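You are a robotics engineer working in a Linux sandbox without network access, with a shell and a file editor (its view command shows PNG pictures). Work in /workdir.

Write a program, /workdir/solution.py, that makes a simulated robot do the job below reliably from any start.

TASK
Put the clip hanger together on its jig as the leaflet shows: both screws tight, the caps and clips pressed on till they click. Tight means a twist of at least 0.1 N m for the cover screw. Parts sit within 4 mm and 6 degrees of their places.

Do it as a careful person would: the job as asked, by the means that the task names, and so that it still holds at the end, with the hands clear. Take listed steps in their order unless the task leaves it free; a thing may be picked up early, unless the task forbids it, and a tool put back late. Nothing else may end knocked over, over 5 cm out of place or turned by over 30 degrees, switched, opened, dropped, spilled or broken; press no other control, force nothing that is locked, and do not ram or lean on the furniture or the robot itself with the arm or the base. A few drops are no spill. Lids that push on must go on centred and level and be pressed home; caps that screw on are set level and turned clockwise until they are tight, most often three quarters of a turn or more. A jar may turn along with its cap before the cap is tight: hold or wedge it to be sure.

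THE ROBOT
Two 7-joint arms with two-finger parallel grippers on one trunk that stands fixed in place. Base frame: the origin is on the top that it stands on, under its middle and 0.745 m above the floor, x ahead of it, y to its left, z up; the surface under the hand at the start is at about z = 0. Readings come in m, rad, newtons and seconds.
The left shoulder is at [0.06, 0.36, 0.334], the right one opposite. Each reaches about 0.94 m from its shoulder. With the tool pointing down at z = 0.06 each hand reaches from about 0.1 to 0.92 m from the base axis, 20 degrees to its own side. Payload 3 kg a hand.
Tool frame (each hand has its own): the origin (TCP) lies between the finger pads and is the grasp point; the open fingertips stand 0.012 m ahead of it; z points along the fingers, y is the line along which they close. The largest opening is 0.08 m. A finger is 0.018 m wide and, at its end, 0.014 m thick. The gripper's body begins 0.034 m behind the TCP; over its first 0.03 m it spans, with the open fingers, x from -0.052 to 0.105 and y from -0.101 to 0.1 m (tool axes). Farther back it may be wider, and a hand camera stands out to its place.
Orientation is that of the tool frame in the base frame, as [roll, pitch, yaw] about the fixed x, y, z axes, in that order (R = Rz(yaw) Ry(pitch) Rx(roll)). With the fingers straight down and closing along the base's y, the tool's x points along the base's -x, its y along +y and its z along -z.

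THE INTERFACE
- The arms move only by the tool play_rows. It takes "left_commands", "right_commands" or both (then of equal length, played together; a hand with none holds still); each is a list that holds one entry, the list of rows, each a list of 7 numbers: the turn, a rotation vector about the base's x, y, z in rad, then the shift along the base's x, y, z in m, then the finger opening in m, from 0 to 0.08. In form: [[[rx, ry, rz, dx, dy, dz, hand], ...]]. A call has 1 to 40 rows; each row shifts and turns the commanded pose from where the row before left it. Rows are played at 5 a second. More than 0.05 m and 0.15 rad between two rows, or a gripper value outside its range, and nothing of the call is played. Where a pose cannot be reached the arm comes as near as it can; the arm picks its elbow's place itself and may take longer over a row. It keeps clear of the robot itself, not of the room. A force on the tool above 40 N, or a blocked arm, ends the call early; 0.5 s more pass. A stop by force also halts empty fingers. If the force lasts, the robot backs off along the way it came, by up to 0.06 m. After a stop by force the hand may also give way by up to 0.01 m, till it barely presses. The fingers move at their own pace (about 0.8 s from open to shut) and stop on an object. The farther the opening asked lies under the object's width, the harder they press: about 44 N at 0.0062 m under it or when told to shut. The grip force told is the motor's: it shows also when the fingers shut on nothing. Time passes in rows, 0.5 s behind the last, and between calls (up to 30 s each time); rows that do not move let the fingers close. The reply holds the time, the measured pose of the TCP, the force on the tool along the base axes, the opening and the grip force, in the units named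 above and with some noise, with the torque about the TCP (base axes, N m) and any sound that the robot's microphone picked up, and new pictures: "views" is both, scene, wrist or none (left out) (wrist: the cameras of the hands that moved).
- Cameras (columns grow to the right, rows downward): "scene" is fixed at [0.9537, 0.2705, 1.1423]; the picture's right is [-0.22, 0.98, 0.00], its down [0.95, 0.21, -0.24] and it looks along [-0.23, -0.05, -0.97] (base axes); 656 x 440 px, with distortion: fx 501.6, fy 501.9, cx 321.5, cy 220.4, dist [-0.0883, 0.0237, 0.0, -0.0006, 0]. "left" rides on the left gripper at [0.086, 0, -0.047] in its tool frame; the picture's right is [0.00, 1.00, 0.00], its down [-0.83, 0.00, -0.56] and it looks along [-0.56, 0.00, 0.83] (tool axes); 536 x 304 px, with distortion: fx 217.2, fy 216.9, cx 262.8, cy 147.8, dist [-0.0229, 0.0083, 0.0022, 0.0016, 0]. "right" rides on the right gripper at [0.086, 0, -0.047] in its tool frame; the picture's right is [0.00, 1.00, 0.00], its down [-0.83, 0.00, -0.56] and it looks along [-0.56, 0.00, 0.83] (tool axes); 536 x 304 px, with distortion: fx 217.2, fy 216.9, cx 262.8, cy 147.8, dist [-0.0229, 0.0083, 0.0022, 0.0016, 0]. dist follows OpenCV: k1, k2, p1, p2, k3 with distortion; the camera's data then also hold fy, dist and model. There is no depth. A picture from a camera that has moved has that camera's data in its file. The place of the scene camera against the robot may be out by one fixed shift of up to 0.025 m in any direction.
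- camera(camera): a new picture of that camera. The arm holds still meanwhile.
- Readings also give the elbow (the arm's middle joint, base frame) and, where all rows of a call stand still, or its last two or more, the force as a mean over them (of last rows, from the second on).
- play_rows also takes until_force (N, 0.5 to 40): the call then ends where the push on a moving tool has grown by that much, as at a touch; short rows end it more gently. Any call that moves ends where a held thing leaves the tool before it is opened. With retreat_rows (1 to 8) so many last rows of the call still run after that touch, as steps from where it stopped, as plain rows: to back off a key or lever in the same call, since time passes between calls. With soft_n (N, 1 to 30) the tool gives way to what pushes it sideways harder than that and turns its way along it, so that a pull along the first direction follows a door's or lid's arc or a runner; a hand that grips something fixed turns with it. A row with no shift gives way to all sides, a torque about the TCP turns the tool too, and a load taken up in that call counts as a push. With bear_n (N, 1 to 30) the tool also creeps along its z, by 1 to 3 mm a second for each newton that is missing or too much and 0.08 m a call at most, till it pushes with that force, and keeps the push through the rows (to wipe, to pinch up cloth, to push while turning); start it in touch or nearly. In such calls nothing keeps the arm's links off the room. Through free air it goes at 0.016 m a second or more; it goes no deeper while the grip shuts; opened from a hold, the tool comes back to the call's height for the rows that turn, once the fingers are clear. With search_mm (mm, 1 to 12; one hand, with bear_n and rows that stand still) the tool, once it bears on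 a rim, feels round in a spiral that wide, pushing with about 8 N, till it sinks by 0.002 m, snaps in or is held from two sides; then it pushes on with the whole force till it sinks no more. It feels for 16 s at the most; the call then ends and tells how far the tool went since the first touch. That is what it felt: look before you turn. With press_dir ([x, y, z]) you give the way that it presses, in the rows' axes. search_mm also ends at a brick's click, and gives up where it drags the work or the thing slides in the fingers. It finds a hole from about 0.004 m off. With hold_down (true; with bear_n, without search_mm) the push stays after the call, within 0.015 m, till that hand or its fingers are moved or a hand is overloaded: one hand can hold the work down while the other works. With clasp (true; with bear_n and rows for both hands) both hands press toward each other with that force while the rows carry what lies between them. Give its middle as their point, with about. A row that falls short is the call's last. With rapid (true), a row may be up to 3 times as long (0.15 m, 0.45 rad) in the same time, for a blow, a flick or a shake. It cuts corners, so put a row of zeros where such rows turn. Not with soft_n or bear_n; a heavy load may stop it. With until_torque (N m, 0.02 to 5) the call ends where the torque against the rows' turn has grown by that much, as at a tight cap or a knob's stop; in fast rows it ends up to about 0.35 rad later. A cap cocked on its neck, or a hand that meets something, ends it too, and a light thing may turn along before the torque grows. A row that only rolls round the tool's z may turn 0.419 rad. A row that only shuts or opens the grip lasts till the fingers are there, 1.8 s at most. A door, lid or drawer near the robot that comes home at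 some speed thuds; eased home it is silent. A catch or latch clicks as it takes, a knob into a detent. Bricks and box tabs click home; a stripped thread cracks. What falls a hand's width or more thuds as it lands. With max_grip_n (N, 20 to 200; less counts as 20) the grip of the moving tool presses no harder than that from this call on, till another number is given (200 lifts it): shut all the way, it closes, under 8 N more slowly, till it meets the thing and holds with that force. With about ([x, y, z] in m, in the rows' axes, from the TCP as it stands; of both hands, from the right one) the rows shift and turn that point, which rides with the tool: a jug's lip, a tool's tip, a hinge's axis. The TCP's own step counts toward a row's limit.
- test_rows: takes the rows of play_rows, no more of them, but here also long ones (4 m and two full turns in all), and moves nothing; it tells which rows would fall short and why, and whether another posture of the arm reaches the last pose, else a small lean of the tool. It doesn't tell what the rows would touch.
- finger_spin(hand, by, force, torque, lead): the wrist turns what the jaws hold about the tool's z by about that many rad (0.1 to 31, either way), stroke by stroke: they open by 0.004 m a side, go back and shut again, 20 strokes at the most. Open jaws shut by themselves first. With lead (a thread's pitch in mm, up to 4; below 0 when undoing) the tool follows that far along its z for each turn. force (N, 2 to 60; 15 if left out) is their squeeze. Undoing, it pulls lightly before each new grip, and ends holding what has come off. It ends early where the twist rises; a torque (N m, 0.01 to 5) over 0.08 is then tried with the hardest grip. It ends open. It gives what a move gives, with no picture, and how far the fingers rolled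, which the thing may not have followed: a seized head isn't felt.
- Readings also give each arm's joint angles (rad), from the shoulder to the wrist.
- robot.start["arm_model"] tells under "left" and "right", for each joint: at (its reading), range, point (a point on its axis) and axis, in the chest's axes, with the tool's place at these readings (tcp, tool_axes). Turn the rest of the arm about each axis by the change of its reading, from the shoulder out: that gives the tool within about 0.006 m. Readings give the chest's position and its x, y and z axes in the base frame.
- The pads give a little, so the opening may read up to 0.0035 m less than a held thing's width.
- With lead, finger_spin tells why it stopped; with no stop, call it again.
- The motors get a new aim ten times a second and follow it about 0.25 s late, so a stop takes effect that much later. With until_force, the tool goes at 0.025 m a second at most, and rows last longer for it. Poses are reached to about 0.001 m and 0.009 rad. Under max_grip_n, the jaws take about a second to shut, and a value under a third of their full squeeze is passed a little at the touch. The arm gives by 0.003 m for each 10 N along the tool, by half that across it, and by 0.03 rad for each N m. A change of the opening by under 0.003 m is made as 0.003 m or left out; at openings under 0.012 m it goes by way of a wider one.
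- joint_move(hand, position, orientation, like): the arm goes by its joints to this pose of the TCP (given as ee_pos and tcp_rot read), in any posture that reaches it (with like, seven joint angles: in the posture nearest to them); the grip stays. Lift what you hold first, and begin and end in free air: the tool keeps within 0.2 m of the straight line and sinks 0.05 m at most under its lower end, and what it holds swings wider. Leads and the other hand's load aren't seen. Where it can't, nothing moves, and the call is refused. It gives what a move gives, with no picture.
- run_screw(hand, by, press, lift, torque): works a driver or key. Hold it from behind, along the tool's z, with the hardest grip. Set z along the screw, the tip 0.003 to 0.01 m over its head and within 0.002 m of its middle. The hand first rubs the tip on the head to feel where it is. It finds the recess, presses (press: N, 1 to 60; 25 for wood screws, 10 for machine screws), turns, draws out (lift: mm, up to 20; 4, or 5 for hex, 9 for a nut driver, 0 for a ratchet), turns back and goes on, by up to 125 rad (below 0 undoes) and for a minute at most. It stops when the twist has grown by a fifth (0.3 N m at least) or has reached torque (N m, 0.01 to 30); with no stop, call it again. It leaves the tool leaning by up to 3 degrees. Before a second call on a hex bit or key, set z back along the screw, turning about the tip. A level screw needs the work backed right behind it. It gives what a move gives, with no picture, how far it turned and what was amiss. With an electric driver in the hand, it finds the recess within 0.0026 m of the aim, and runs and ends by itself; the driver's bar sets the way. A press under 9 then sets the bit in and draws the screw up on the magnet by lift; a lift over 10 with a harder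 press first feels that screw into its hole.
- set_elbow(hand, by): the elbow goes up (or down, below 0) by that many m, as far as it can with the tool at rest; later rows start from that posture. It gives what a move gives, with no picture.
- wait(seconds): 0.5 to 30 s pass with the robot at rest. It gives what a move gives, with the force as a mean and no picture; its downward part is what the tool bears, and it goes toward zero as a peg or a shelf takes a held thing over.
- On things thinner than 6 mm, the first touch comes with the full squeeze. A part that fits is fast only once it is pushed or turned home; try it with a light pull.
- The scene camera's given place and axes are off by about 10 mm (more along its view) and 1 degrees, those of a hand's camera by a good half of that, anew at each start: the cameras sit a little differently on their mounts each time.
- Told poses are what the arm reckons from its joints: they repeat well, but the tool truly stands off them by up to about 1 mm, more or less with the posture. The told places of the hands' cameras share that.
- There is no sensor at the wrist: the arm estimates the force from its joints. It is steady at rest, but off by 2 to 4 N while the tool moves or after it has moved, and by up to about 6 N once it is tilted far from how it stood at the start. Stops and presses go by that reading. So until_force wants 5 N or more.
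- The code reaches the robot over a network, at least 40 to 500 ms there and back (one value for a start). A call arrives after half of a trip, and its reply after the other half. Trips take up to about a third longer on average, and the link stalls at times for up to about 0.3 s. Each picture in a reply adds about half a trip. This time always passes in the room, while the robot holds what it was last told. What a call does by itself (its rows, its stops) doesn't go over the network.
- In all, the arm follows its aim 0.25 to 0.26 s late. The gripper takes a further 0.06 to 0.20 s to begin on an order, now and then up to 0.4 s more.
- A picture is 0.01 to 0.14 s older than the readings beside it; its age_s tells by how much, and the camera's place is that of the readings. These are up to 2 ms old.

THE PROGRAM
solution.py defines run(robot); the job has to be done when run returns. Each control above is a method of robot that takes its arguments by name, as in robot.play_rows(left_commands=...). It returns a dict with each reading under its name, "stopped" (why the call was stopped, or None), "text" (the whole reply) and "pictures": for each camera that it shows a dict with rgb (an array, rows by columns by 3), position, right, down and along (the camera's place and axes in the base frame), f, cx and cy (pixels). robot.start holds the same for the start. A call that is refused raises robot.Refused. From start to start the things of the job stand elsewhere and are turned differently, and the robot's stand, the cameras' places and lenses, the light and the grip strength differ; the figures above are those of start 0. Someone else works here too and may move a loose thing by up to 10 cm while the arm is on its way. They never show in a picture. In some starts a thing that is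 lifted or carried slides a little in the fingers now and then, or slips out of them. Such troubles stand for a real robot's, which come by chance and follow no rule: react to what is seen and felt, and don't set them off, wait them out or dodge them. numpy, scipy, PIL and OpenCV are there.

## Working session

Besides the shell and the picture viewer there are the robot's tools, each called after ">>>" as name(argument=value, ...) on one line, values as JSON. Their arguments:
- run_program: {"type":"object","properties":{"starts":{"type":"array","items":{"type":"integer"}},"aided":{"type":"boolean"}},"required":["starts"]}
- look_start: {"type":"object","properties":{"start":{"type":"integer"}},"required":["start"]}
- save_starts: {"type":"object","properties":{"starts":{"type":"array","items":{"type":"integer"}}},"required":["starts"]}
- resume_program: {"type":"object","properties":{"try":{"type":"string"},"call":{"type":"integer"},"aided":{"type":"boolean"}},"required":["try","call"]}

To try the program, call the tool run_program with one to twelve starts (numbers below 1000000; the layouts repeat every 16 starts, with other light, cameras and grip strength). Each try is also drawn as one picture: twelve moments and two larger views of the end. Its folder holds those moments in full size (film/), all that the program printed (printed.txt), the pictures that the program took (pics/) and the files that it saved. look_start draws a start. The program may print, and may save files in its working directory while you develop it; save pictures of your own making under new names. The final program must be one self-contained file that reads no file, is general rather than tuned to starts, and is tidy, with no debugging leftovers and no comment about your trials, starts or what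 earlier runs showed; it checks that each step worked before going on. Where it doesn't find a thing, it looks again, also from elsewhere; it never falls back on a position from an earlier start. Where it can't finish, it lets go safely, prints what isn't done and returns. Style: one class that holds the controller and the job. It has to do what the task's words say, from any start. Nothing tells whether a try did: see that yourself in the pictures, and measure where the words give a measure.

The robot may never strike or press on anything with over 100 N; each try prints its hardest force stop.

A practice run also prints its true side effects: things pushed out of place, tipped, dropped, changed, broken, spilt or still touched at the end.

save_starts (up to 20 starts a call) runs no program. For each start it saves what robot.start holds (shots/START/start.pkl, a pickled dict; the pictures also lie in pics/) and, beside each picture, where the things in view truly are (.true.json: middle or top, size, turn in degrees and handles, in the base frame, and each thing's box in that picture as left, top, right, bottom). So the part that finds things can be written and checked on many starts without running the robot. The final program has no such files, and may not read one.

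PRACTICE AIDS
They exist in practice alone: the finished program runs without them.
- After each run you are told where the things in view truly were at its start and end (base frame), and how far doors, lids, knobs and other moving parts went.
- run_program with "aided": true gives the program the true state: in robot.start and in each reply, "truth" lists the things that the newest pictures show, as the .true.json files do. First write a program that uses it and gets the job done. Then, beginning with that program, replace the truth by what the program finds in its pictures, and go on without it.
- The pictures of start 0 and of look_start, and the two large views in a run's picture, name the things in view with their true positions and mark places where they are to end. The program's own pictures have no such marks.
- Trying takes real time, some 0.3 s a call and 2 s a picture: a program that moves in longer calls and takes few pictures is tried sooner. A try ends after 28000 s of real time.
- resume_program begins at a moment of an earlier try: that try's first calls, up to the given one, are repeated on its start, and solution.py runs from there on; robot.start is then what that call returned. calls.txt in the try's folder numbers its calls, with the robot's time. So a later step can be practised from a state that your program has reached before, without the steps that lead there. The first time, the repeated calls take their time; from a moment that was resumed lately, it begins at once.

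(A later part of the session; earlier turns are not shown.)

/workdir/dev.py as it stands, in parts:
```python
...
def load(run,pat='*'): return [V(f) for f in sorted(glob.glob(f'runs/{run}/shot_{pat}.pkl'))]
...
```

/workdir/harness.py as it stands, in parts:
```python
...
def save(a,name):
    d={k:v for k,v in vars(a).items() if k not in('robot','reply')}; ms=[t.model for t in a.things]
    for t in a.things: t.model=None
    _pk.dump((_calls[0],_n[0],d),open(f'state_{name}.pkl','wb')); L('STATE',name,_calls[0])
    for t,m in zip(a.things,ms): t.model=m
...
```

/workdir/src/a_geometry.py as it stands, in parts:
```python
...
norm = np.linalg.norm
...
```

>>> run_program(starts=[394,395,396,397,398,399,400,401,402,403,404,409], aided=false)

```text
start 394: the program ran to its end; ended at 2011 s after 854 calls; force stops 0; side effects: none; picture: runs/083_start394/film.png
truly, at the start (base frame, m): pinned yoke middle [0.658, -0.16, 0.02], turned 176.0 degrees; brass hook middle [0.524, -0.316, 0.005], turned 103.0 degrees; left hanger arm middle [0.808, 0.026, 0.017], turned 69.0 degrees; right hanger arm middle [0.683, 0.427, 0.017], turned 178.0 degrees; yoke cover middle [0.503, -0.149, 0.021], turned 176.0 degrees; cranked trouser bar middle [0.645, 0.518, 0.008], turned -179.0 degrees; cover screw middle [0.797, -0.215, 0.004], turned 6.0 degrees; domed cap middle [0.496, 0.202, 0.008], turned 111.0 degrees; trouser clip middle [0.777, 0.592, 0.007], turned -82.0 degrees; domed cap middle [0.562, 0.415, 0.008], turned 52.0 degrees; trouser clip middle [0.495, 0.299, 0.007], turned -174.0 degrees; stubby screwdriver middle [0.524, 0.632, 0.052], turned -62.0 degrees; fittings board middle [0.583, -0.194, 0.009], turned 86.0 degrees;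 screwdriver stand middle [0.524, 0.634, 0.019], turned 121.0 degrees; leaflet middle [0.304, 0.168, 0.133], turned 90.0 degrees
truly, at the end (base frame, m): pinned yoke middle [0.665, 0.17, 0.024], turned 90.0 degrees; brass hook middle [0.621, 0.17, 0.023], turned 90.0 degrees; left hanger arm middle [0.694, 0.073, 0.033], turned 90.0 degrees; right hanger arm middle [0.694, 0.266, 0.033], turned 90.0 degrees; yoke cover middle [0.665, 0.169, 0.032], turned -90.0 degrees; cranked trouser bar middle [0.738, 0.17, 0.038], turned 90.0 degrees; cover screw middle [0.665, 0.146, 0.031], turned 42.0 degrees; cover screw middle [0.665, 0.194, 0.031], turned 48.0 degrees; domed cap middle [0.726, 0.335, 0.05], turned 112.0 degrees; trouser clip middle [0.763, 0.085, 0.039], turned 89.0 degrees; domed cap middle [0.726, 0.004, 0.05], turned 26.0 degrees; trouser clip middle [0.763, 0.255, 0.039], turned 90.0 degrees; stubby screwdriver middle [0.524, 0.632, 0.052], turned -63.0 degrees; screwdriver stand middle [0.524, 0.634, 0.019], turned 121.0 degrees
The clip hanger is put together.

start 395: the program ran to its end; ended at 1814 s after 899 calls; force stops 2, the hardest at 41 N; side effects: none; picture: runs/083_start395/film.png
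truly, at the start (base frame, m): pinned yoke middle [0.76, -0.114, 0.019], turned 10.0 degrees; brass hook middle [0.734, -0.345, 0.005], turned 129.0 degrees; left hanger arm middle [0.848, 0.026, 0.017], turned -117.0 degrees; right hanger arm middle [0.744, 0.401, 0.017], turned 15.0 degrees; yoke cover middle [0.612, -0.15, 0.021], turned -179.0 degrees; cranked trouser bar middle [0.65, 0.544, 0.008], turned 179.0 degrees; domed cap middle [0.465, -0.046, 0.008], turned 2.0 degrees; trouser clip middle [0.816, 0.269, 0.007], turned 14.0 degrees; domed cap middle [0.468, 0.265, 0.008], turned -175.0 degrees; trouser clip middle [0.794, 0.6, 0.007], turned 83.0 degrees; fittings board middle [0.695, -0.189, 0.009], turned 91.0 degrees; leaflet middle [0.302, 0.179, 0.133], turned 95.0 degrees; stubby screwdriver middle [0.639, 0.639, 0.052], turned -97.0 degrees; screwdriver stand middle [0.64, 0.641, 0.019], turned 87.0 degrees
truly, at the end (base frame, m): pinned yoke middle [0.665, 0.17, 0.024], turned 90.0 degrees; brass hook middle [0.62, 0.17, 0.023], turned 90.0 degrees; left hanger arm middle [0.694, 0.074, 0.033], turned 90.0 degrees; right hanger arm middle [0.694, 0.266, 0.033], turned 90.0 degrees; yoke cover middle [0.665, 0.17, 0.033], turned 90.0 degrees; cranked trouser bar middle [0.738, 0.17, 0.038], turned 90.0 degrees; cover screw middle [0.665, 0.146, 0.032], turned 104.0 degrees; cover screw middle [0.665, 0.194, 0.032], turned 74.0 degrees; domed cap middle [0.726, 0.004, 0.05], turned 2.0 degrees; trouser clip middle [0.764, 0.255, 0.039], turned 91.0 degrees; domed cap middle [0.726, 0.336, 0.05], turned 32.0 degrees; trouser clip middle [0.764, 0.084, 0.039], turned 90.0 degrees; stubby screwdriver middle [0.639, 0.639, 0.052], turned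 -97.0 degrees; screwdriver stand middle [0.64, 0.641, 0.019], turned 87.0 degrees
The clip hanger is put together.

start 396: the program ran to its end; ended at 2439 s after 1117 calls; force stops 2, the hardest at 41 N; side effects: none; picture: runs/083_start396/film.png
truly, at the start (base frame, m): pinned yoke middle [0.74, -0.165, 0.02], turned 180.0 degrees; brass hook middle [0.603, -0.331, 0.005], turned -121.0 degrees; left hanger arm middle [0.682, -0.075, 0.017], turned 161.0 degrees; right hanger arm middle [0.618, 0.432, 0.017], turned 179.0 degrees; yoke cover middle [0.585, -0.165, 0.021], turned -180.0 degrees; cranked trouser bar middle [0.635, 0.535, 0.008], turned 179.0 degrees; cover screw middle [0.817, -0.092, 0.004], turned 2.0 degrees; cover screw middle [0.641, -0.203, 0.012], turned -4.0 degrees; domed cap middle [0.471, 0.225, 0.008], turned -8.0 degrees; trouser clip middle [0.807, 0.67, 0.007], turned 56.0 degrees; domed cap middle [0.489, 0.367, 0.008], turned -178.0 degrees; trouser clip middle [0.82, 0.304, 0.007], turned 126.0 degrees; fittings board middle [0.667, -0.205, 0.009], turned 90.0 degrees; leaflet middle [0.319, 0.205, 0.133], turned 87.0 degrees; stubby screwdriver middle [0.627, 0.619, 0.052], turned -116.0 degrees; screwdriver stand middle [0.629, 0.621, 0.019], turned 68.0 degrees
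truly, at the end (base frame, m): pinned yoke middle [0.665, 0.17, 0.024], turned -90.0 degrees; brass hook middle [0.62, 0.169, 0.023], turned 90.0 degrees; left hanger arm middle [0.694, 0.073, 0.033], turned 90.0 degrees; right hanger arm middle [0.694, 0.266, 0.033], turned 90.0 degrees; yoke cover middle [0.666, 0.17, 0.032], turned 90.0 degrees; cranked trouser bar middle [0.738, 0.17, 0.038], turned 90.0 degrees; cover screw middle [0.665, 0.146, 0.031], turned 87.0 degrees; cover screw middle [0.665, 0.194, 0.031], turned 64.0 degrees; domed cap middle [0.726, 0.004, 0.05], turned -99.0 degrees; trouser clip middle [0.764, 0.085, 0.039], turned 90.0 degrees; domed cap middle [0.725, 0.336, 0.05], turned 154.0 degrees; trouser clip middle [0.763, 0.255, 0.039], turned 90.0 degrees; stubby screwdriver middle [0.627, 0.619, 0.052], turned -116.0 degrees; screwdriver stand middle [0.629, 0.621, 0.019], turned 68.0 degrees
The clip hanger is put together.

start 397: the program ran to its end; ended at 1876 s after 899 calls; force stops 1, the hardest at 40 N; side effects: none; picture: runs/083_start397/film.png
truly, at the start (base frame, m): pinned yoke middle [0.834, -0.1, 0.012], turned -81.0 degrees; brass hook middle [0.679, -0.353, 0.005], turned 138.0 degrees; left hanger arm middle [0.628, -0.084, 0.017], turned 139.0 degrees; right hanger arm middle [0.818, 0.314, 0.017], turned 91.0 degrees; yoke cover middle [0.585, -0.165, 0.021], turned 180.0 degrees; cranked trouser bar middle [0.531, 0.521, 0.008], turned 176.0 degrees; cover screw middle [0.858, -0.227, 0.004], turned 48.0 degrees; cover screw middle [0.823, 0.146, 0.004], turned 113.0 degrees; domed cap middle [0.467, 0.07, 0.008], turned -127.0 degrees; trouser clip middle [0.764, 0.575,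 0.007], turned 49.0 degrees; domed cap middle [0.451, 0.162, 0.008], turned -21.0 degrees; trouser clip middle [0.672, 0.672, 0.007], turned 24.0 degrees; leaflet middle [0.305, 0.226, 0.133], turned 93.0 degrees; fittings board middle [0.667, -0.205, 0.009], turned 90.0 degrees; stubby screwdriver middle [0.566, 0.637, 0.052], turned -89.0 degrees; screwdriver stand middle [0.566, 0.639, 0.019], turned 95.0 degrees
truly, at the end (base frame, m): pinned yoke middle [0.665, 0.17, 0.024], turned -90.0 degrees; brass hook middle [0.62, 0.171, 0.023], turned 90.0 degrees; left hanger arm middle [0.693, 0.073, 0.033], turned 90.0 degrees; right hanger arm middle [0.694, 0.266, 0.033], turned 90.0 degrees; yoke cover middle [0.665, 0.17, 0.033], turned 90.0 degrees; cranked trouser bar middle [0.737, 0.169, 0.038], turned 90.0 degrees; cover screw middle [0.665, 0.146, 0.032], turned 32.0 degrees; cover screw middle [0.665, 0.194, 0.031], turned 92.0 degrees; domed cap middle [0.724, 0.004, 0.05], turned 171.0 degrees; trouser clip middle [0.762, 0.084, 0.039], turned 90.0 degrees; domed cap middle [0.726, 0.336, 0.05], turned 158.0 degrees; trouser clip middle [0.763, 0.254, 0.039], turned 90.0 degrees; stubby screwdriver middle [0.566, 0.637, 0.052], turned -89.0 degrees; screwdriver stand middle [0.566, 0.639, 0.019], turned 95.0 degrees
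The clip hanger is put together.

start 398: the program ran to its end; ended at 1843 s after 869 calls; force stops 0; side effects: none; picture: runs/083_start398/film.png
truly, at the start (base frame, m): pinned yoke middle [0.488, -0.074, 0.012], turned -53.0 degrees; brass hook middle [0.543, -0.318, 0.011], turned 77.0 degrees; left hanger arm middle [0.681, -0.075, 0.017], turned 158.0 degrees; right hanger arm middle [0.749, 0.389, 0.017], turned 7.0 degrees; yoke cover middle [0.517, -0.21, 0.021], turned -174.0 degrees; cranked trouser bar middle [0.623, 0.517, 0.008], turned 178.0 degrees; cover screw middle [0.843, -0.164, 0.004], turned -53.0 degrees; cover screw middle [0.803, 0.089, 0.004], turned -24.0 degrees; domed cap middle [0.485, 0.134, 0.008], turned -78.0 degrees; trouser clip middle [0.508, 0.407, 0.007], turned -151.0 degrees; domed cap middle [0.746, 0.576, 0.008], turned -50.0 degrees; trouser clip middle [0.625, 0.649, 0.007], turned 55.0 degrees; stubby screwdriver middle [0.435, 0.601, 0.052], turned -104.0 degrees; screwdriver stand middle [0.436, 0.603, 0.019], turned 80.0 degrees; fittings board middle [0.604, -0.24, 0.009], turned 96.0 degrees
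truly, at the end (base frame, m): pinned yoke middle [0.665, 0.17, 0.024], turned 90.0 degrees; brass hook middle [0.62, 0.17, 0.023], turned 90.0 degrees; left hanger arm middle [0.693, 0.073, 0.033], turned 90.0 degrees; right hanger arm middle [0.694, 0.266, 0.033], turned 90.0 degrees; yoke cover middle [0.665, 0.17, 0.033], turned 90.0 degrees; cranked trouser bar middle [0.738, 0.169, 0.038], turned 90.0 degrees; cover screw middle [0.665, 0.146, 0.031], turned 11.0 degrees; cover screw middle [0.665, 0.194, 0.032], turned 45.0 degrees; domed cap middle [0.726, 0.335, 0.05], turned -110.0 degrees; trouser clip middle [0.763, 0.254, 0.039], turned 90.0 degrees; domed cap middle [0.725, 0.003, 0.05], turned -90.0 degrees; trouser clip middle [0.763, 0.084, 0.039], turned 90.0 degrees; stubby screwdriver middle [0.435, 0.601, 0.052], turned -104.0 degrees; screwdriver stand middle [0.436, 0.603, 0.019], turned 80.0 degrees; fittings board middle [0.604, -0.24, 0.009], turned 96.0 degrees
The clip hanger is put together.

start 399: the program ran to its end; ended at 1904 s after 882 calls; force stops 0; side effects: none; picture: runs/083_start399/film.png
truly, at the start (base frame, m): pinned yoke middle [0.532, -0.346, 0.012], turned 161.0 degrees; brass hook middle [0.775, -0.348, 0.005], turned -114.0 degrees; left hanger arm middle [0.809, -0.021, 0.017], turned 53.0 degrees; right hanger arm middle [0.804, 0.324, 0.017], turned -41.0 degrees; yoke cover middle [0.585, -0.165, 0.021], turned 180.0 degrees; cranked trouser bar middle [0.65, 0.519, 0.008], turned 180.0 degrees; cover screw middle [0.522, -0.09, 0.004], turned -59.0 degrees; cover screw middle [0.535, -0.05, 0.004], turned 121.0 degrees; domed cap middle [0.495, -0.017, 0.008], turned -160.0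 degrees; trouser clip middle [0.764, 0.623, 0.007], turned 45.0 degrees; domed cap middle [0.831, 0.444, 0.008], turned -32.0 degrees; trouser clip middle [0.511, 0.335, 0.007], turned -178.0 degrees; fittings board middle [0.667, -0.205, 0.009], turned 90.0 degrees; leaflet middle [0.313, 0.072, 0.133], turned 87.0 degrees; stubby screwdriver middle [0.582, 0.66, 0.052], turned -122.0 degrees; screwdriver stand middle [0.583, 0.662, 0.019], turned 62.0 degrees
truly, at the end (base frame, m): pinned yoke middle [0.666, 0.169, 0.024], turned 90.0 degrees; brass hook middle [0.621, 0.169, 0.023], turned 90.0 degrees; left hanger arm middle [0.694, 0.073, 0.033], turned 90.0 degrees; right hanger arm middle [0.694, 0.266, 0.033], turned 90.0 degrees; yoke cover middle [0.665, 0.169, 0.032], turned 90.0 degrees; cranked trouser bar middle [0.739, 0.169, 0.038], turned 90.0 degrees; cover screw middle [0.666, 0.145, 0.032], turned 69.0 degrees; cover screw middle [0.665, 0.193, 0.031], turned 56.0 degrees; domed cap middle [0.726, 0.335, 0.05], turned 169.0 degrees; trouser clip middle [0.764, 0.084, 0.039], turned 90.0 degrees; domed cap middle [0.726, 0.004, 0.05], turned -60.0 degrees; trouser clip middle [0.764, 0.254, 0.039], turned 90.0 degrees; stubby screwdriver middle [0.582, 0.66, 0.052], turned -123.0 degrees; screwdriver stand middle [0.583, 0.662, 0.019], turned 62.0 degrees
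The clip hanger is put together.

start 400: the program ran to its end; ended at 1785 s after 847 calls; force stops 1, the hardest at 40 N; side effects: none; picture: runs/083_start400/film.png
truly, at the start (base frame, m): pinned yoke middle [0.85, -0.16, 0.012], turned 89.0 degrees; brass hook middle [0.473, -0.292, 0.005], turned 87.0 degrees; left hanger arm middle [0.822, 0.209, 0.017], turned 59.0 degrees; right hanger arm middle [0.734, 0.422, 0.017], turned 21.0 degrees; yoke cover middle [0.585, -0.165, 0.021], turned 180.0 degrees; cranked trouser bar middle [0.671, 0.536, 0.008], turned 180.0 degrees; cover screw middle [0.725, -0.074, 0.004], turned -48.0 degrees; cover screw middle [0.707, -0.266, 0.012], turned 18.0 degrees; domed cap middle [0.462, -0.112, 0.008], turned -164.0 degrees; trouser clip middle [0.631, 0.637, 0.007], turned 163.0 degrees; domed cap middle [0.505, 0.187, 0.008], turned -133.0 degrees; trouser clip middle [0.475, 0.336, 0.007], turned -39.0 degrees; leaflet middle [0.307, 0.21, 0.133], turned 95.0 degrees; fittings board middle [0.667, -0.205, 0.009], turned 90.0 degrees; stubby screwdriver middle [0.501, 0.636, 0.052], turned -77.0 degrees; screwdriver stand middle [0.5, 0.638, 0.019], turned 106.0 degrees
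truly, at the end (base frame, m): pinned yoke middle [0.665, 0.17, 0.024], turned 90.0 degrees; brass hook middle [0.62, 0.17, 0.023], turned 90.0 degrees; left hanger arm middle [0.694, 0.074, 0.033], turned 90.0 degrees; right hanger arm middle [0.694, 0.266, 0.033], turned 90.0 degrees; yoke cover middle [0.665, 0.17, 0.032], turned 90.0 degrees; cranked trouser bar middle [0.739, 0.17, 0.038], turned 90.0 degrees; cover screw middle [0.665, 0.146, 0.031], turned 73.0 degrees; cover screw middle [0.665, 0.194, 0.031], turned 46.0 degrees; domed cap middle [0.726, 0.005, 0.05], turned -134.0 degrees; trouser clip middle [0.764, 0.085, 0.039], turned 90.0 degrees; domed cap middle [0.726, 0.336, 0.05], turned -133.0 degrees; trouser clip middle [0.764, 0.255, 0.039], turned 90.0 degrees; stubby screwdriver middle [0.501, 0.636, 0.052], turned -78.0 degrees; screwdriver stand middle [0.5, 0.638, 0.019], turned 106.0 degrees
The clip hanger is put together.

start 401: the program ran to its end; ended at 1836 s after 880 calls; force stops 1, the hardest at 40 N; side effects: none; picture: runs/083_start401/film.png
truly, at the start (base frame, m): pinned yoke middle [0.848, -0.22, 0.012], turned 90.0 degrees; brass hook middle [0.602, -0.273, 0.011], turned -152.0 degrees; left hanger arm middle [0.672, -0.077, 0.017], turned 157.0 degrees; right hanger arm middle [0.71, 0.419, 0.017], turned 24.0 degrees; yoke cover middle [0.576, -0.158, 0.021], turned -177.0 degrees; cranked trouser bar middle [0.655, 0.533, 0.008], turned 179.0 degrees; cover screw middle [0.803, -0.189, 0.012], turned -21.0 degrees; cover screw middle [0.774, -0.292, 0.004], turned -16.0 degrees; domed cap middle [0.493, 0.114, 0.008], turned -21.0 degrees; trouser clip middle [0.783, 0.666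, 0.007], turned -168.0 degrees; domed cap middle [0.707, 0.608, 0.008], turned -143.0 degrees; trouser clip middle [0.484, 0.391, 0.007], turned -167.0 degrees; fittings board middle [0.661, -0.194, 0.009], turned 93.0 degrees; leaflet middle [0.291, 0.108, 0.133], turned 89.0 degrees; stubby screwdriver middle [0.548, 0.625, 0.052], turned -105.0 degrees; screwdriver stand middle [0.549, 0.628, 0.019], turned 78.0 degrees
truly, at the end (base frame, m): pinned yoke middle [0.665, 0.17, 0.024], turned 90.0 degrees; brass hook middle [0.62, 0.171, 0.023], turned 89.0 degrees; left hanger arm middle [0.693, 0.073, 0.033], turned 90.0 degrees; right hanger arm middle [0.694, 0.266, 0.033], turned 90.0 degrees; yoke cover middle [0.665, 0.17, 0.033], turned 90.0 degrees; cranked trouser bar middle [0.737, 0.169, 0.038], turned 90.0 degrees; cover screw middle [0.665, 0.146, 0.032], turned 12.0 degrees; cover screw middle [0.665, 0.194, 0.031], turned 51.0 degrees; domed cap middle [0.726, 0.336, 0.05], turned -21.0 degrees; trouser clip middle [0.763, 0.084, 0.039], turned 91.0 degrees; domed cap middle [0.725, 0.004, 0.05], turned -176.0 degrees; trouser clip middle [0.763, 0.254, 0.039], turned 90.0 degrees; stubby screwdriver middle [0.548, 0.625, 0.052], turned -106.0 degrees; screwdriver stand middle [0.549, 0.628, 0.019], turned 78.0 degrees
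The clip hanger is put together.

start 402: the program ran to its end; ended at 1926 s after 945 calls; force stops 0; side effects: none; picture: runs/083_start402/film.png
truly, at the start (base frame, m): pinned yoke middle [0.74, -0.165, 0.02], turned 180.0 degrees; brass hook middle [0.784, -0.252, 0.017], turned 97.0 degrees; left hanger arm middle [0.736, -0.052, 0.017], turned -18.0 degrees; right hanger arm middle [0.711, 0.421, 0.017], turned -7.0 degrees; yoke cover middle [0.585, -0.165, 0.021], turned 180.0 degrees; cranked trouser bar middle [0.602, 0.532, 0.008], turned 177.0 degrees; cover screw middle [0.821, -0.154, 0.004], turned 8.0 degrees; domed cap middle [0.516, -0.006, 0.008], turned -47.0 degrees; trouser clip middle [0.761, 0.612, 0.007], turned 175.0 degrees; domed cap middle [0.702, 0.601, 0.008], turned -30.0 degrees; trouser clip middle [0.697, 0.68, 0.007], turned 177.0 degrees; stubby screwdriver middle [0.563, 0.639, 0.052], turned -93.0 degrees; fittings board middle [0.667, -0.205, 0.009], turned 90.0 degrees; screwdriver stand middle [0.563, 0.641, 0.019], turned 91.0 degrees; leaflet middle [0.326, 0.165, 0.133], turned 94.0 degrees
truly, at the end (base frame, m): pinned yoke middle [0.665, 0.169, 0.024], turned -90.0 degrees; brass hook middle [0.62, 0.169, 0.023], turned 91.0 degrees; left hanger arm middle [0.694, 0.073, 0.033], turned 90.0 degrees; right hanger arm middle [0.694, 0.266, 0.033], turned 90.0 degrees; yoke cover middle [0.665, 0.169, 0.033], turned 90.0 degrees; cranked trouser bar middle [0.738, 0.17, 0.038], turned 90.0 degrees; cover screw middle [0.665, 0.193, 0.032], turned 61.0 degrees; cover screw middle [0.665, 0.145, 0.032], turned -73.0 degrees; domed cap middle [0.726, 0.335, 0.05], turned 161.0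 degrees; trouser clip middle [0.764, 0.085, 0.039], turned 90.0 degrees; domed cap middle [0.726, 0.004, 0.05], turned -90.0 degrees; trouser clip middle [0.763, 0.255, 0.039], turned 90.0 degrees; stubby screwdriver middle [0.563, 0.639, 0.052], turned -93.0 degrees; screwdriver stand middle [0.563, 0.641, 0.019], turned 91.0 degrees
The clip hanger is put together.

start 403: the program ran to its end; ended at 2003 s after 975 calls; force stops 3, the hardest at 43 N; side effects: none; picture: runs/083_start403/film.png
truly, at the start (base frame, m): pinned yoke middle [0.712, -0.198, 0.02], turned 167.0 degrees; brass hook middle [0.576, -0.331, 0.009], turned 143.0 degrees; left hanger arm middle [0.676, -0.074, 0.017], turned 157.0 degrees; right hanger arm middle [0.83, 0.252, 0.017], turned -73.0 degrees; yoke cover middle [0.561, -0.164, 0.021], turned 167.0 degrees; cranked trouser bar middle [0.8, 0.561, 0.008], turned 95.0 degrees; cover screw middle [0.827, -0.008, 0.004], turned -30.0 degrees; cover screw middle [0.771, -0.353, 0.004], turned 156.0 degrees; domed cap middle [0.828, -0.087, 0.008], turned -28.0 degrees; trouser clip middle [0.565, 0.453, 0.007], turned -178.0 degrees; domed cap middle [0.524, 0.508, 0.008], turned -52.0 degrees; trouser clip middle [0.59, 0.6, 0.007], turned 4.0 degrees; leaflet middle [0.368, 0.149, 0.133], turned 106.0 degrees; fittings board middle [0.633, -0.221, 0.009], turned 77.0 degrees; stubby screwdriver middle [0.417, 0.589, 0.052], turned -104.0 degrees; screwdriver stand middle [0.418, 0.591, 0.019], turned 79.0 degrees
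truly, at the end (base frame, m): pinned yoke middle [0.665, 0.17, 0.024], turned 90.0 degrees; brass hook middle [0.62, 0.17, 0.023], turned 90.0 degrees; left hanger arm middle [0.694, 0.073, 0.033], turned 90.0 degrees; right hanger arm middle [0.694, 0.266, 0.033], turned 90.0 degrees; yoke cover middle [0.665, 0.17, 0.032], turned -90.0 degrees; cranked trouser bar middle [0.738, 0.169, 0.038], turned 90.0 degrees; cover screw middle [0.665, 0.146, 0.032], turned 63.0 degrees; cover screw middle [0.665, 0.194, 0.031], turned 11.0 degrees; domed cap middle [0.725, 0.004, 0.05], turned -32.0 degrees; trouser clip middle [0.763, 0.254, 0.039], turned 90.0 degrees; domed cap middle [0.726, 0.336, 0.05], turned -53.0 degrees; trouser clip middle [0.763, 0.084, 0.039], turned 90.0 degrees; stubby screwdriver middle [0.417, 0.589, 0.052], turned -104.0 degrees; screwdriver stand middle [0.418, 0.591, 0.019], turned 79.0 degrees
The clip hanger is put together.

start 404: the program ran to its end; ended at 1812 s after 898 calls; force stops 0; side effects: none; picture: runs/083_start404/film.png
truly, at the start (base frame, m): pinned yoke middle [0.788, -0.081, 0.012], turned 18.0 degrees; brass hook middle [0.603, -0.342, 0.005], turned -151.0 degrees; left hanger arm middle [0.824, 0.09, 0.017], turned -94.0 degrees; right hanger arm middle [0.723, 0.435, 0.017], turned 14.0 degrees; yoke cover middle [0.585, -0.165, 0.021], turned 180.0 degrees; cranked trouser bar middle [0.65, 0.519, 0.008], turned 180.0 degrees; cover screw middle [0.582, -0.06, 0.004], turned -54.0 degrees; cover screw middle [0.684, -0.16, 0.012], turned -58.0 degrees; domed cap middle [0.687, -0.065, 0.008], turned -89.0 degrees; trouser clip middle [0.359, 0.377, 0.007], turned -28.0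 degrees; domed cap middle [0.596, 0.418, 0.008], turned 148.0 degrees; trouser clip middle [0.719, 0.703, 0.007], turned 59.0 degrees; fittings board middle [0.667, -0.205, 0.009], turned 90.0 degrees; leaflet middle [0.308, 0.056, 0.133], turned 88.0 degrees; stubby screwdriver middle [0.667, 0.6, 0.052], turned -65.0 degrees; screwdriver stand middle [0.667, 0.603, 0.019], turned 119.0 degrees
truly, at the end (base frame, m): pinned yoke middle [0.665, 0.17, 0.024], turned 90.0 degrees; brass hook middle [0.62, 0.17, 0.023], turned 90.0 degrees; left hanger arm middle [0.693, 0.073, 0.033], turned 90.0 degrees; right hanger arm middle [0.694, 0.266, 0.033], turned 90.0 degrees; yoke cover middle [0.665, 0.17, 0.033], turned 90.0 degrees; cranked trouser bar middle [0.737, 0.169, 0.038], turned 90.0 degrees; cover screw middle [0.665, 0.194, 0.032], turned 76.0 degrees; cover screw middle [0.665, 0.146, 0.032], turned 68.0 degrees; domed cap middle [0.725, 0.004, 0.05], turned -89.0 degrees; trouser clip middle [0.762, 0.084, 0.039], turned 90.0 degrees; domed cap middle [0.726, 0.335, 0.05], turned 150.0 degrees; trouser clip middle [0.763, 0.254, 0.039], turned 90.0 degrees; stubby screwdriver middle [0.668, 0.6, 0.052], turned -65.0 degrees; screwdriver stand middle [0.667, 0.603, 0.019], turned 119.0 degrees
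The clip hanger is put together.

start 409: the program ran to its end; ended at 2089 s after 1027 calls; force stops 0; side effects: none; picture: runs/083_start409/film.png
truly, at the start (base frame, m): pinned yoke middle [0.461, -0.384, 0.02], turned 164.0 degrees; brass hook middle [0.294, -0.452, 0.01], turned -35.0 degrees; left hanger arm middle [0.437, -0.232, 0.017], turned 153.0 degrees; right hanger arm middle [0.475, 0.269, 0.017], turned 11.0 degrees; yoke cover middle [0.312, -0.34, 0.021], turned 164.0 degrees; cranked trouser bar middle [0.413, 0.386, 0.008], turned 179.0 degrees; cover screw middle [0.567, -0.337, 0.004], turned -158.0 degrees; domed cap middle [0.54, 0.103, 0.008], turned 58.0 degrees; trouser clip middle [0.47, 0.557, 0.007], turned 165.0 degrees; domed cap middle [0.279, 0.542, 0.008], turned 73.0 degrees; trouser clip middle [0.167, 0.211, 0.007], turned -133.0 degrees; fittings board middle [0.38, -0.401, 0.009], turned 74.0 degrees; stubby screwdriver middle [0.209, 0.469, 0.052], turned -61.0 degrees; screwdriver stand middle [0.208, 0.471, 0.019], turned 123.0 degrees
truly, at the end (base frame, m): pinned yoke middle [0.415, 0.02, 0.024], turned 90.0 degrees; brass hook middle [0.37, 0.021, 0.023], turned 89.0 degrees; left hanger arm middle [0.443, -0.076, 0.033], turned 90.0 degrees; right hanger arm middle [0.444, 0.117, 0.033], turned 90.0 degrees; yoke cover middle [0.415, 0.021, 0.032], turned -90.0 degrees; cranked trouser bar middle [0.487, 0.02, 0.038], turned 90.0 degrees; cover screw middle [0.415, 0.044, 0.031], turned -143.0 degrees; domed cap middle [0.476, 0.186, 0.05], turned 31.0 degrees; trouser clip middle [0.513, 0.105, 0.039], turned 89.0 degrees; domed cap middle [0.475, -0.145, 0.05], turned -162.0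 degrees; trouser clip middle [0.513, -0.065, 0.039], turned 90.0 degrees; fittings board middle [0.38, -0.401, 0.009], turned 74.0 degrees; stubby screwdriver middle [0.209, 0.469, 0.052], turned -61.0 degrees; screwdriver stand middle [0.208, 0.471, 0.019], turned 123.0 degrees
The clip hanger is put together.
```

```bash
cd /workdir; ls runs/083_start409 runs/083_start409/film | head -40; sed -n '1,3p;500,503p' runs/083_start409/calls.txt | cut -c1-300; cat runs/083_start409/printed.txt
```

```text
runs/083_start409:
calls.txt
film
film.png
pics
printed.txt
solution.py

runs/083_start409/film:
00_0s.png
01_55s.png
02_98s.png
03_171s.png
04_286s.png
05_467s.png
06_639s.png
07_955s.png
08_1225s.png
09_1515s.png
10_1772s.png
11_2089s.png
1 8.4 s play_rows
2 9.4 s set_elbow
3 12.9 s play_rows
500 1203.8 s play_rows
501 1204.8 s play_rows
502 1206.5 s play_rows
503 1209.8 s play_rows
The clip hanger is put together.
```

```bash
cd /workdir && python3 - <<'E'
import glob
from PIL import Image
fs=sorted(glob.glob('runs/083_start409/pics/*.png')); print(len(fs),fs[-3:])
a=Image.open('runs/083_start409/film/11_2089s.png'); print(a.size)
b=Image.open(fs[-1]); b=b.resize((b.width*3//2,b.height*3//2))
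a=a.resize((a.width*b.height//a.height,b.height))
c=Image.new('RGB',(a.width+b.width,b.height)); c.paste(a,(0,0)); c.paste(b,(a.width,0)); c.save('v/a.png')
E
for d in runs/083_start*; do echo $d $(grep -c finger_spin $d/calls.txt); done
```

```text
123 ['runs/083_start409/pics/964_left.png', 'runs/083_start409/pics/990_left.png', 'runs/083_start409/pics/993_left.png']
(640, 400)
runs/083_start394 4
runs/083_start395 4
runs/083_start396 4
runs/083_start397 4
runs/083_start398 4
runs/083_start399 4
runs/083_start400 4
runs/083_start401 4
runs/083_start402 4
runs/083_start403 4
runs/083_start404 4
runs/083_start409 4
```

View /workdir/v/a.png

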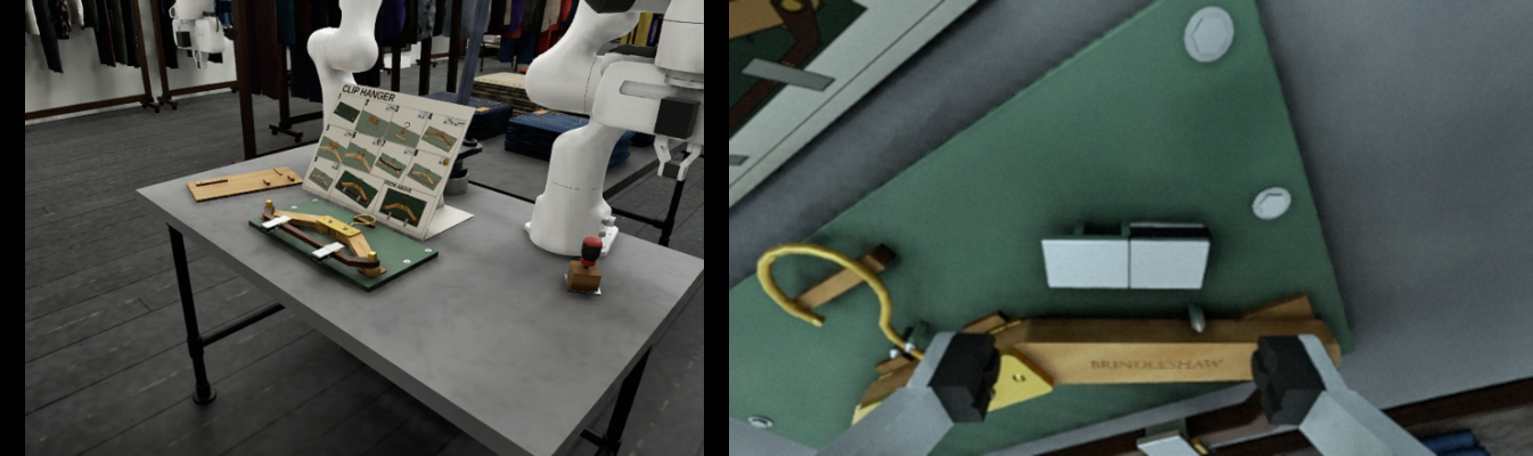

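```bash
cd /workdir && python3 - <<'E'
import glob,os
from PIL import Image
fs=sorted(glob.glob('runs/083_start409/pics/*.png'),key=lambda f:int(os.path.basename(f).split('_')[0])); print(fs[-6:])
b=Image.open(fs[-1]); b=b.resize((b.width*2,b.height*2),Image.LANCZOS); b.save('v/a.png')
E
```

```text
['runs/083_start409/pics/993_left.png', 'runs/083_start409/pics/1008_right.png', 'runs/083_start409/pics/1013_right.png', 'runs/083_start409/pics/1019_right.png', 'runs/083_start409/pics/1021_right.png', 'runs/083_start409/pics/1043_right.png']
```

View /workdir/v/a.png

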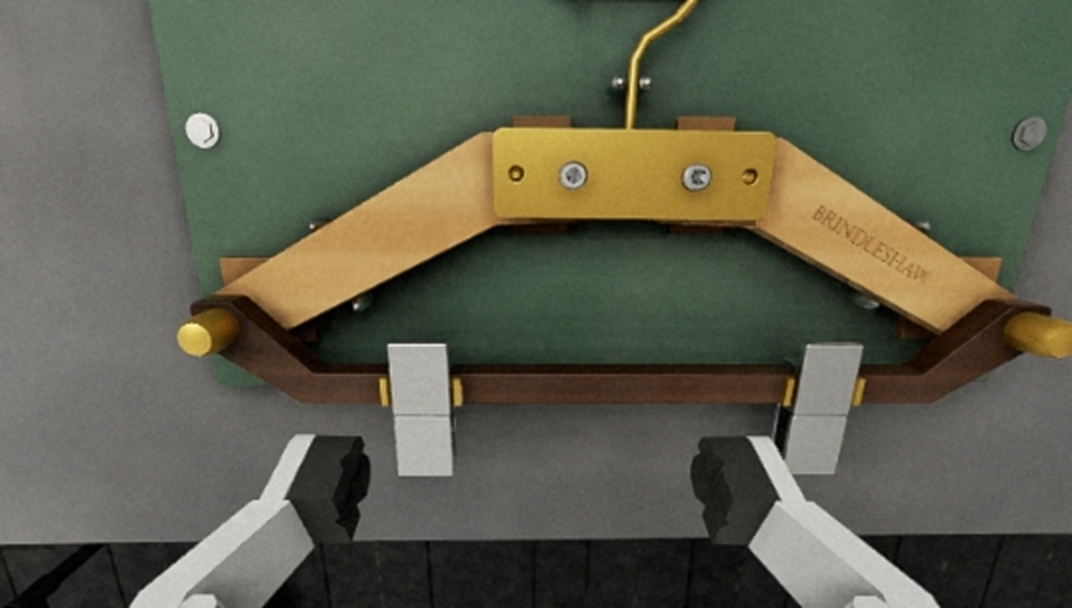

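```bash
cd /workdir && grep -h -A60 "STEP tight" runs/080_start378/log.txt | grep -v travel | cut -c1-210 | head -32; for d in runs/083_start*; do echo $d $(ls $d/pics/*.png | wc -l) $(wc -l < $d/calls.txt); done
```

```text
STEP tight
   #520 1262s settle l   (664.9 193.8 59.5 y-15.2 t0.2) w0.0 F [-0. -0. -1.] q0.0/538  
   #521 1265s lower l  until_f=6 (664.7 194.0 51.3 y-15.2 t0.2) w0.0 F [ 0.  1. -0.] q0.0/532 row 10 (left hand): TOUCH 
   #522 1266s ease l   (664.8 194.0 51.3 y-15.2 t0.2) w0.0 F [ 0.  1. -1.] q0.0/532  
lower left (665.2 194.0 47.0 y-15.3 t0.0) 3 6 -> 4.30 
touch left [665.2 194.   35. ] 0 -> 4.30 
   #523 1267s straddle l   (665.0 194.2 53.9 y-15.2 t0.2) w0.0 F [ 0.  0. -2.] q0.0/535  
   #524 1268s setfingers l   (665.0 194.2 54.0 y-15.2 t0.2) w20.0 F [ 0.  0. -2.] q0.0/535  
   #525 1269s straddle l   (665.3 194.0 48.3 y-15.2 t0.2) w20.0 F [ 1. -0.  0.] q0.0/531  
   #526 1271s tighten l   (665.2 193.7 48.2 y34.8 t0.2) w20.0 F [ 1.  1. -0.] q-0.1/530  
   #527 1272s setfingers l   (665.2 193.7 48.2 y34.6 t0.2) w9.0 F [ 1.  1. -0.] q-0.1/530  
   #528 1274s tighten l  until_t=0.13 (665.1 193.6 48.3 y22.2 t0.1) w9.0 F [ 1. -1. -0.] q-0.1/531 row 3 (left hand): the torque grew by the amount asked 
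   #529 1279s tighten l  until_t=0.35 (664.8 193.3 48.4 y-73.9 t0.2) w9.0 F [ 1.  0. -0.] q0.2/528 row 13 (left hand): the torque grew by the amount asked 
   #530 1280s setfingers l   (664.8 193.3 48.3 y-73.8 t0.2) w20.0 F [ 0.  0. -0.] q0.2/528  
   #531 1284s tighten l   (664.6 193.8 48.5 y35.1 t0.2) w20.0 F [0. 1. 0.] q-0.1/531  
   #532 1285s setfingers l   (664.7 193.8 48.4 y35.0 t0.2) w9.0 F [0. 0. 0.] q-0.1/531  
   #533 1286s tighten l  until_t=0.13 (664.6 193.6 48.4 y20.3 t0.1) w9.0 F [ 1.  1. -1.] q-0.1/532 row 4 (left hand): the torque grew by the amount asked 
   #534 1290s tighten l  until_t=0.35 (664.8 193.7 48.4 y-75.1 t0.2) w9.0 F [ 1. -1.  0.] q0.3/528  
   #535 1291s setfingers l   (664.8 193.7 48.3 y-75.6 t0.2) w20.0 F [ 1. -1. -0.] q0.3/528  
   #536 1292s setfingers l   (664.8 193.7 48.4 y-75.6 t0.2) w20.0 F [ 1. -1. -0.] q0.3/528  
   #537 1293s liftoff l   (663.9 194.0 60.1 y-75.6 t0.2) w20.0 F [ 0. -2. -2.] q0.3/535  
tighten left screw(665.2 194.0 24.0 y0.0 t0.0) -> None 
   #538 1294s raiseelbow l set_elbow by=0.30 (664.1 193.9 60.2 y-75.6 t0.2) w20.0 F [ 0. -2. -2.] q0.3/535  
   #540 1298s settle l   (664.8 145.8 60.6 y-19.5 t0.1) w0.0 F [0. 1. 1.] q0.1/529  
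   #541 1301s lower l  until_f=6 (664.8 145.9 51.3 y-19.5 t0.1) w0.0 F [-0.  1.  2.] q0.1/524 row 10 (left hand): TOUCH 
   #542 1302s ease l   (664.6 145.7 52.6 y-19.5 t0.1) w0.0 F [0. 1. 2.] q0.1/525  
lower left (664.9 146.0 47.0 y-19.5 t0.0) 3 6 -> 4.30 
touch left [664.9 146.   35. ] 0 -> 4.30 
   #543 1303s straddle l   (664.7 145.7 54.8 y-19.5 t0.1) w0.0 F [0. 0. 0.] q0.1/526  
   #544 1304s setfingers l   (664.6 145.7 54.7 y-19.5 t0.1) w20.0 F [0. 0. 0.] q0.1/526  
   #545 1306s straddle l   (664.4 145.7 48.2 y-19.5 t0.1) w20.0 F [1. 0. 1.] q0.1/522  
   #546 1308s tighten l   (664.4 145.2 48.4 y30.5 t0.4) w20.0 F [ 1.  0. -1.] q-0.1/523  
runs/083_start394 107 854
runs/083_start395 108 899
runs/083_start396 131 1117
runs/083_start397 114 899
runs/083_start398 103 869
runs/083_start399 109 882
runs/083_start400 107 847
runs/083_start401 105 880
runs/083_start402 115 945
runs/083_start403 115 975
runs/083_start404 111 898
runs/083_start409 123 1027
```

```bash
cd /workdir && ls v | head -40; ls *.png 2>/dev/null | head
```

```text
a.png
b.png
```

```bash
cd /workdir && python3 - <<'E'
import glob,os,json,numpy as np,cv2
# rectify the leaflet from the wrist picture that sees it largest
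best=[]
cen=np.array([0.304,0.168,0.133])
for f in glob.glob('runs/083_start394/pics/*.json'):
    j=json.load(open(f))
    if 'position' not in j: continue
    d=cen-np.array(j['position']); c=d@np.array(j['along'])/np.linalg.norm(d)
    if d[0]<-0.1: best.append((c/np.linalg.norm(d)**.3,c,np.linalg.norm(d),f))
best.sort(reverse=True); print(best[:3])
ims=[cv2.resize(cv2.imread(b[3].replace('.json','.png')),None,fx=2,fy=2,interpolation=cv2.INTER_CUBIC) for b in best[:2] if 'scene' not in b[3]]
cv2.imwrite('v/a.png',np.vstack(ims))
E
```

```text
[(np.float64(1.1973244303350492), np.float64(0.8986526568180286), np.float64(0.3842377779448554), 'runs/083_start394/pics/036_right.json'), (np.float64(1.1918417550993), np.float64(0.8970866638345837), np.float64(0.3878996133022048), 'runs/083_start394/pics/018_left.json'), (np.float64(0.8405144442287721), np.float64(0.9783459852208031), np.float64(1.6589155825418), 'runs/083_start394/pics/000_scene.json')]
```

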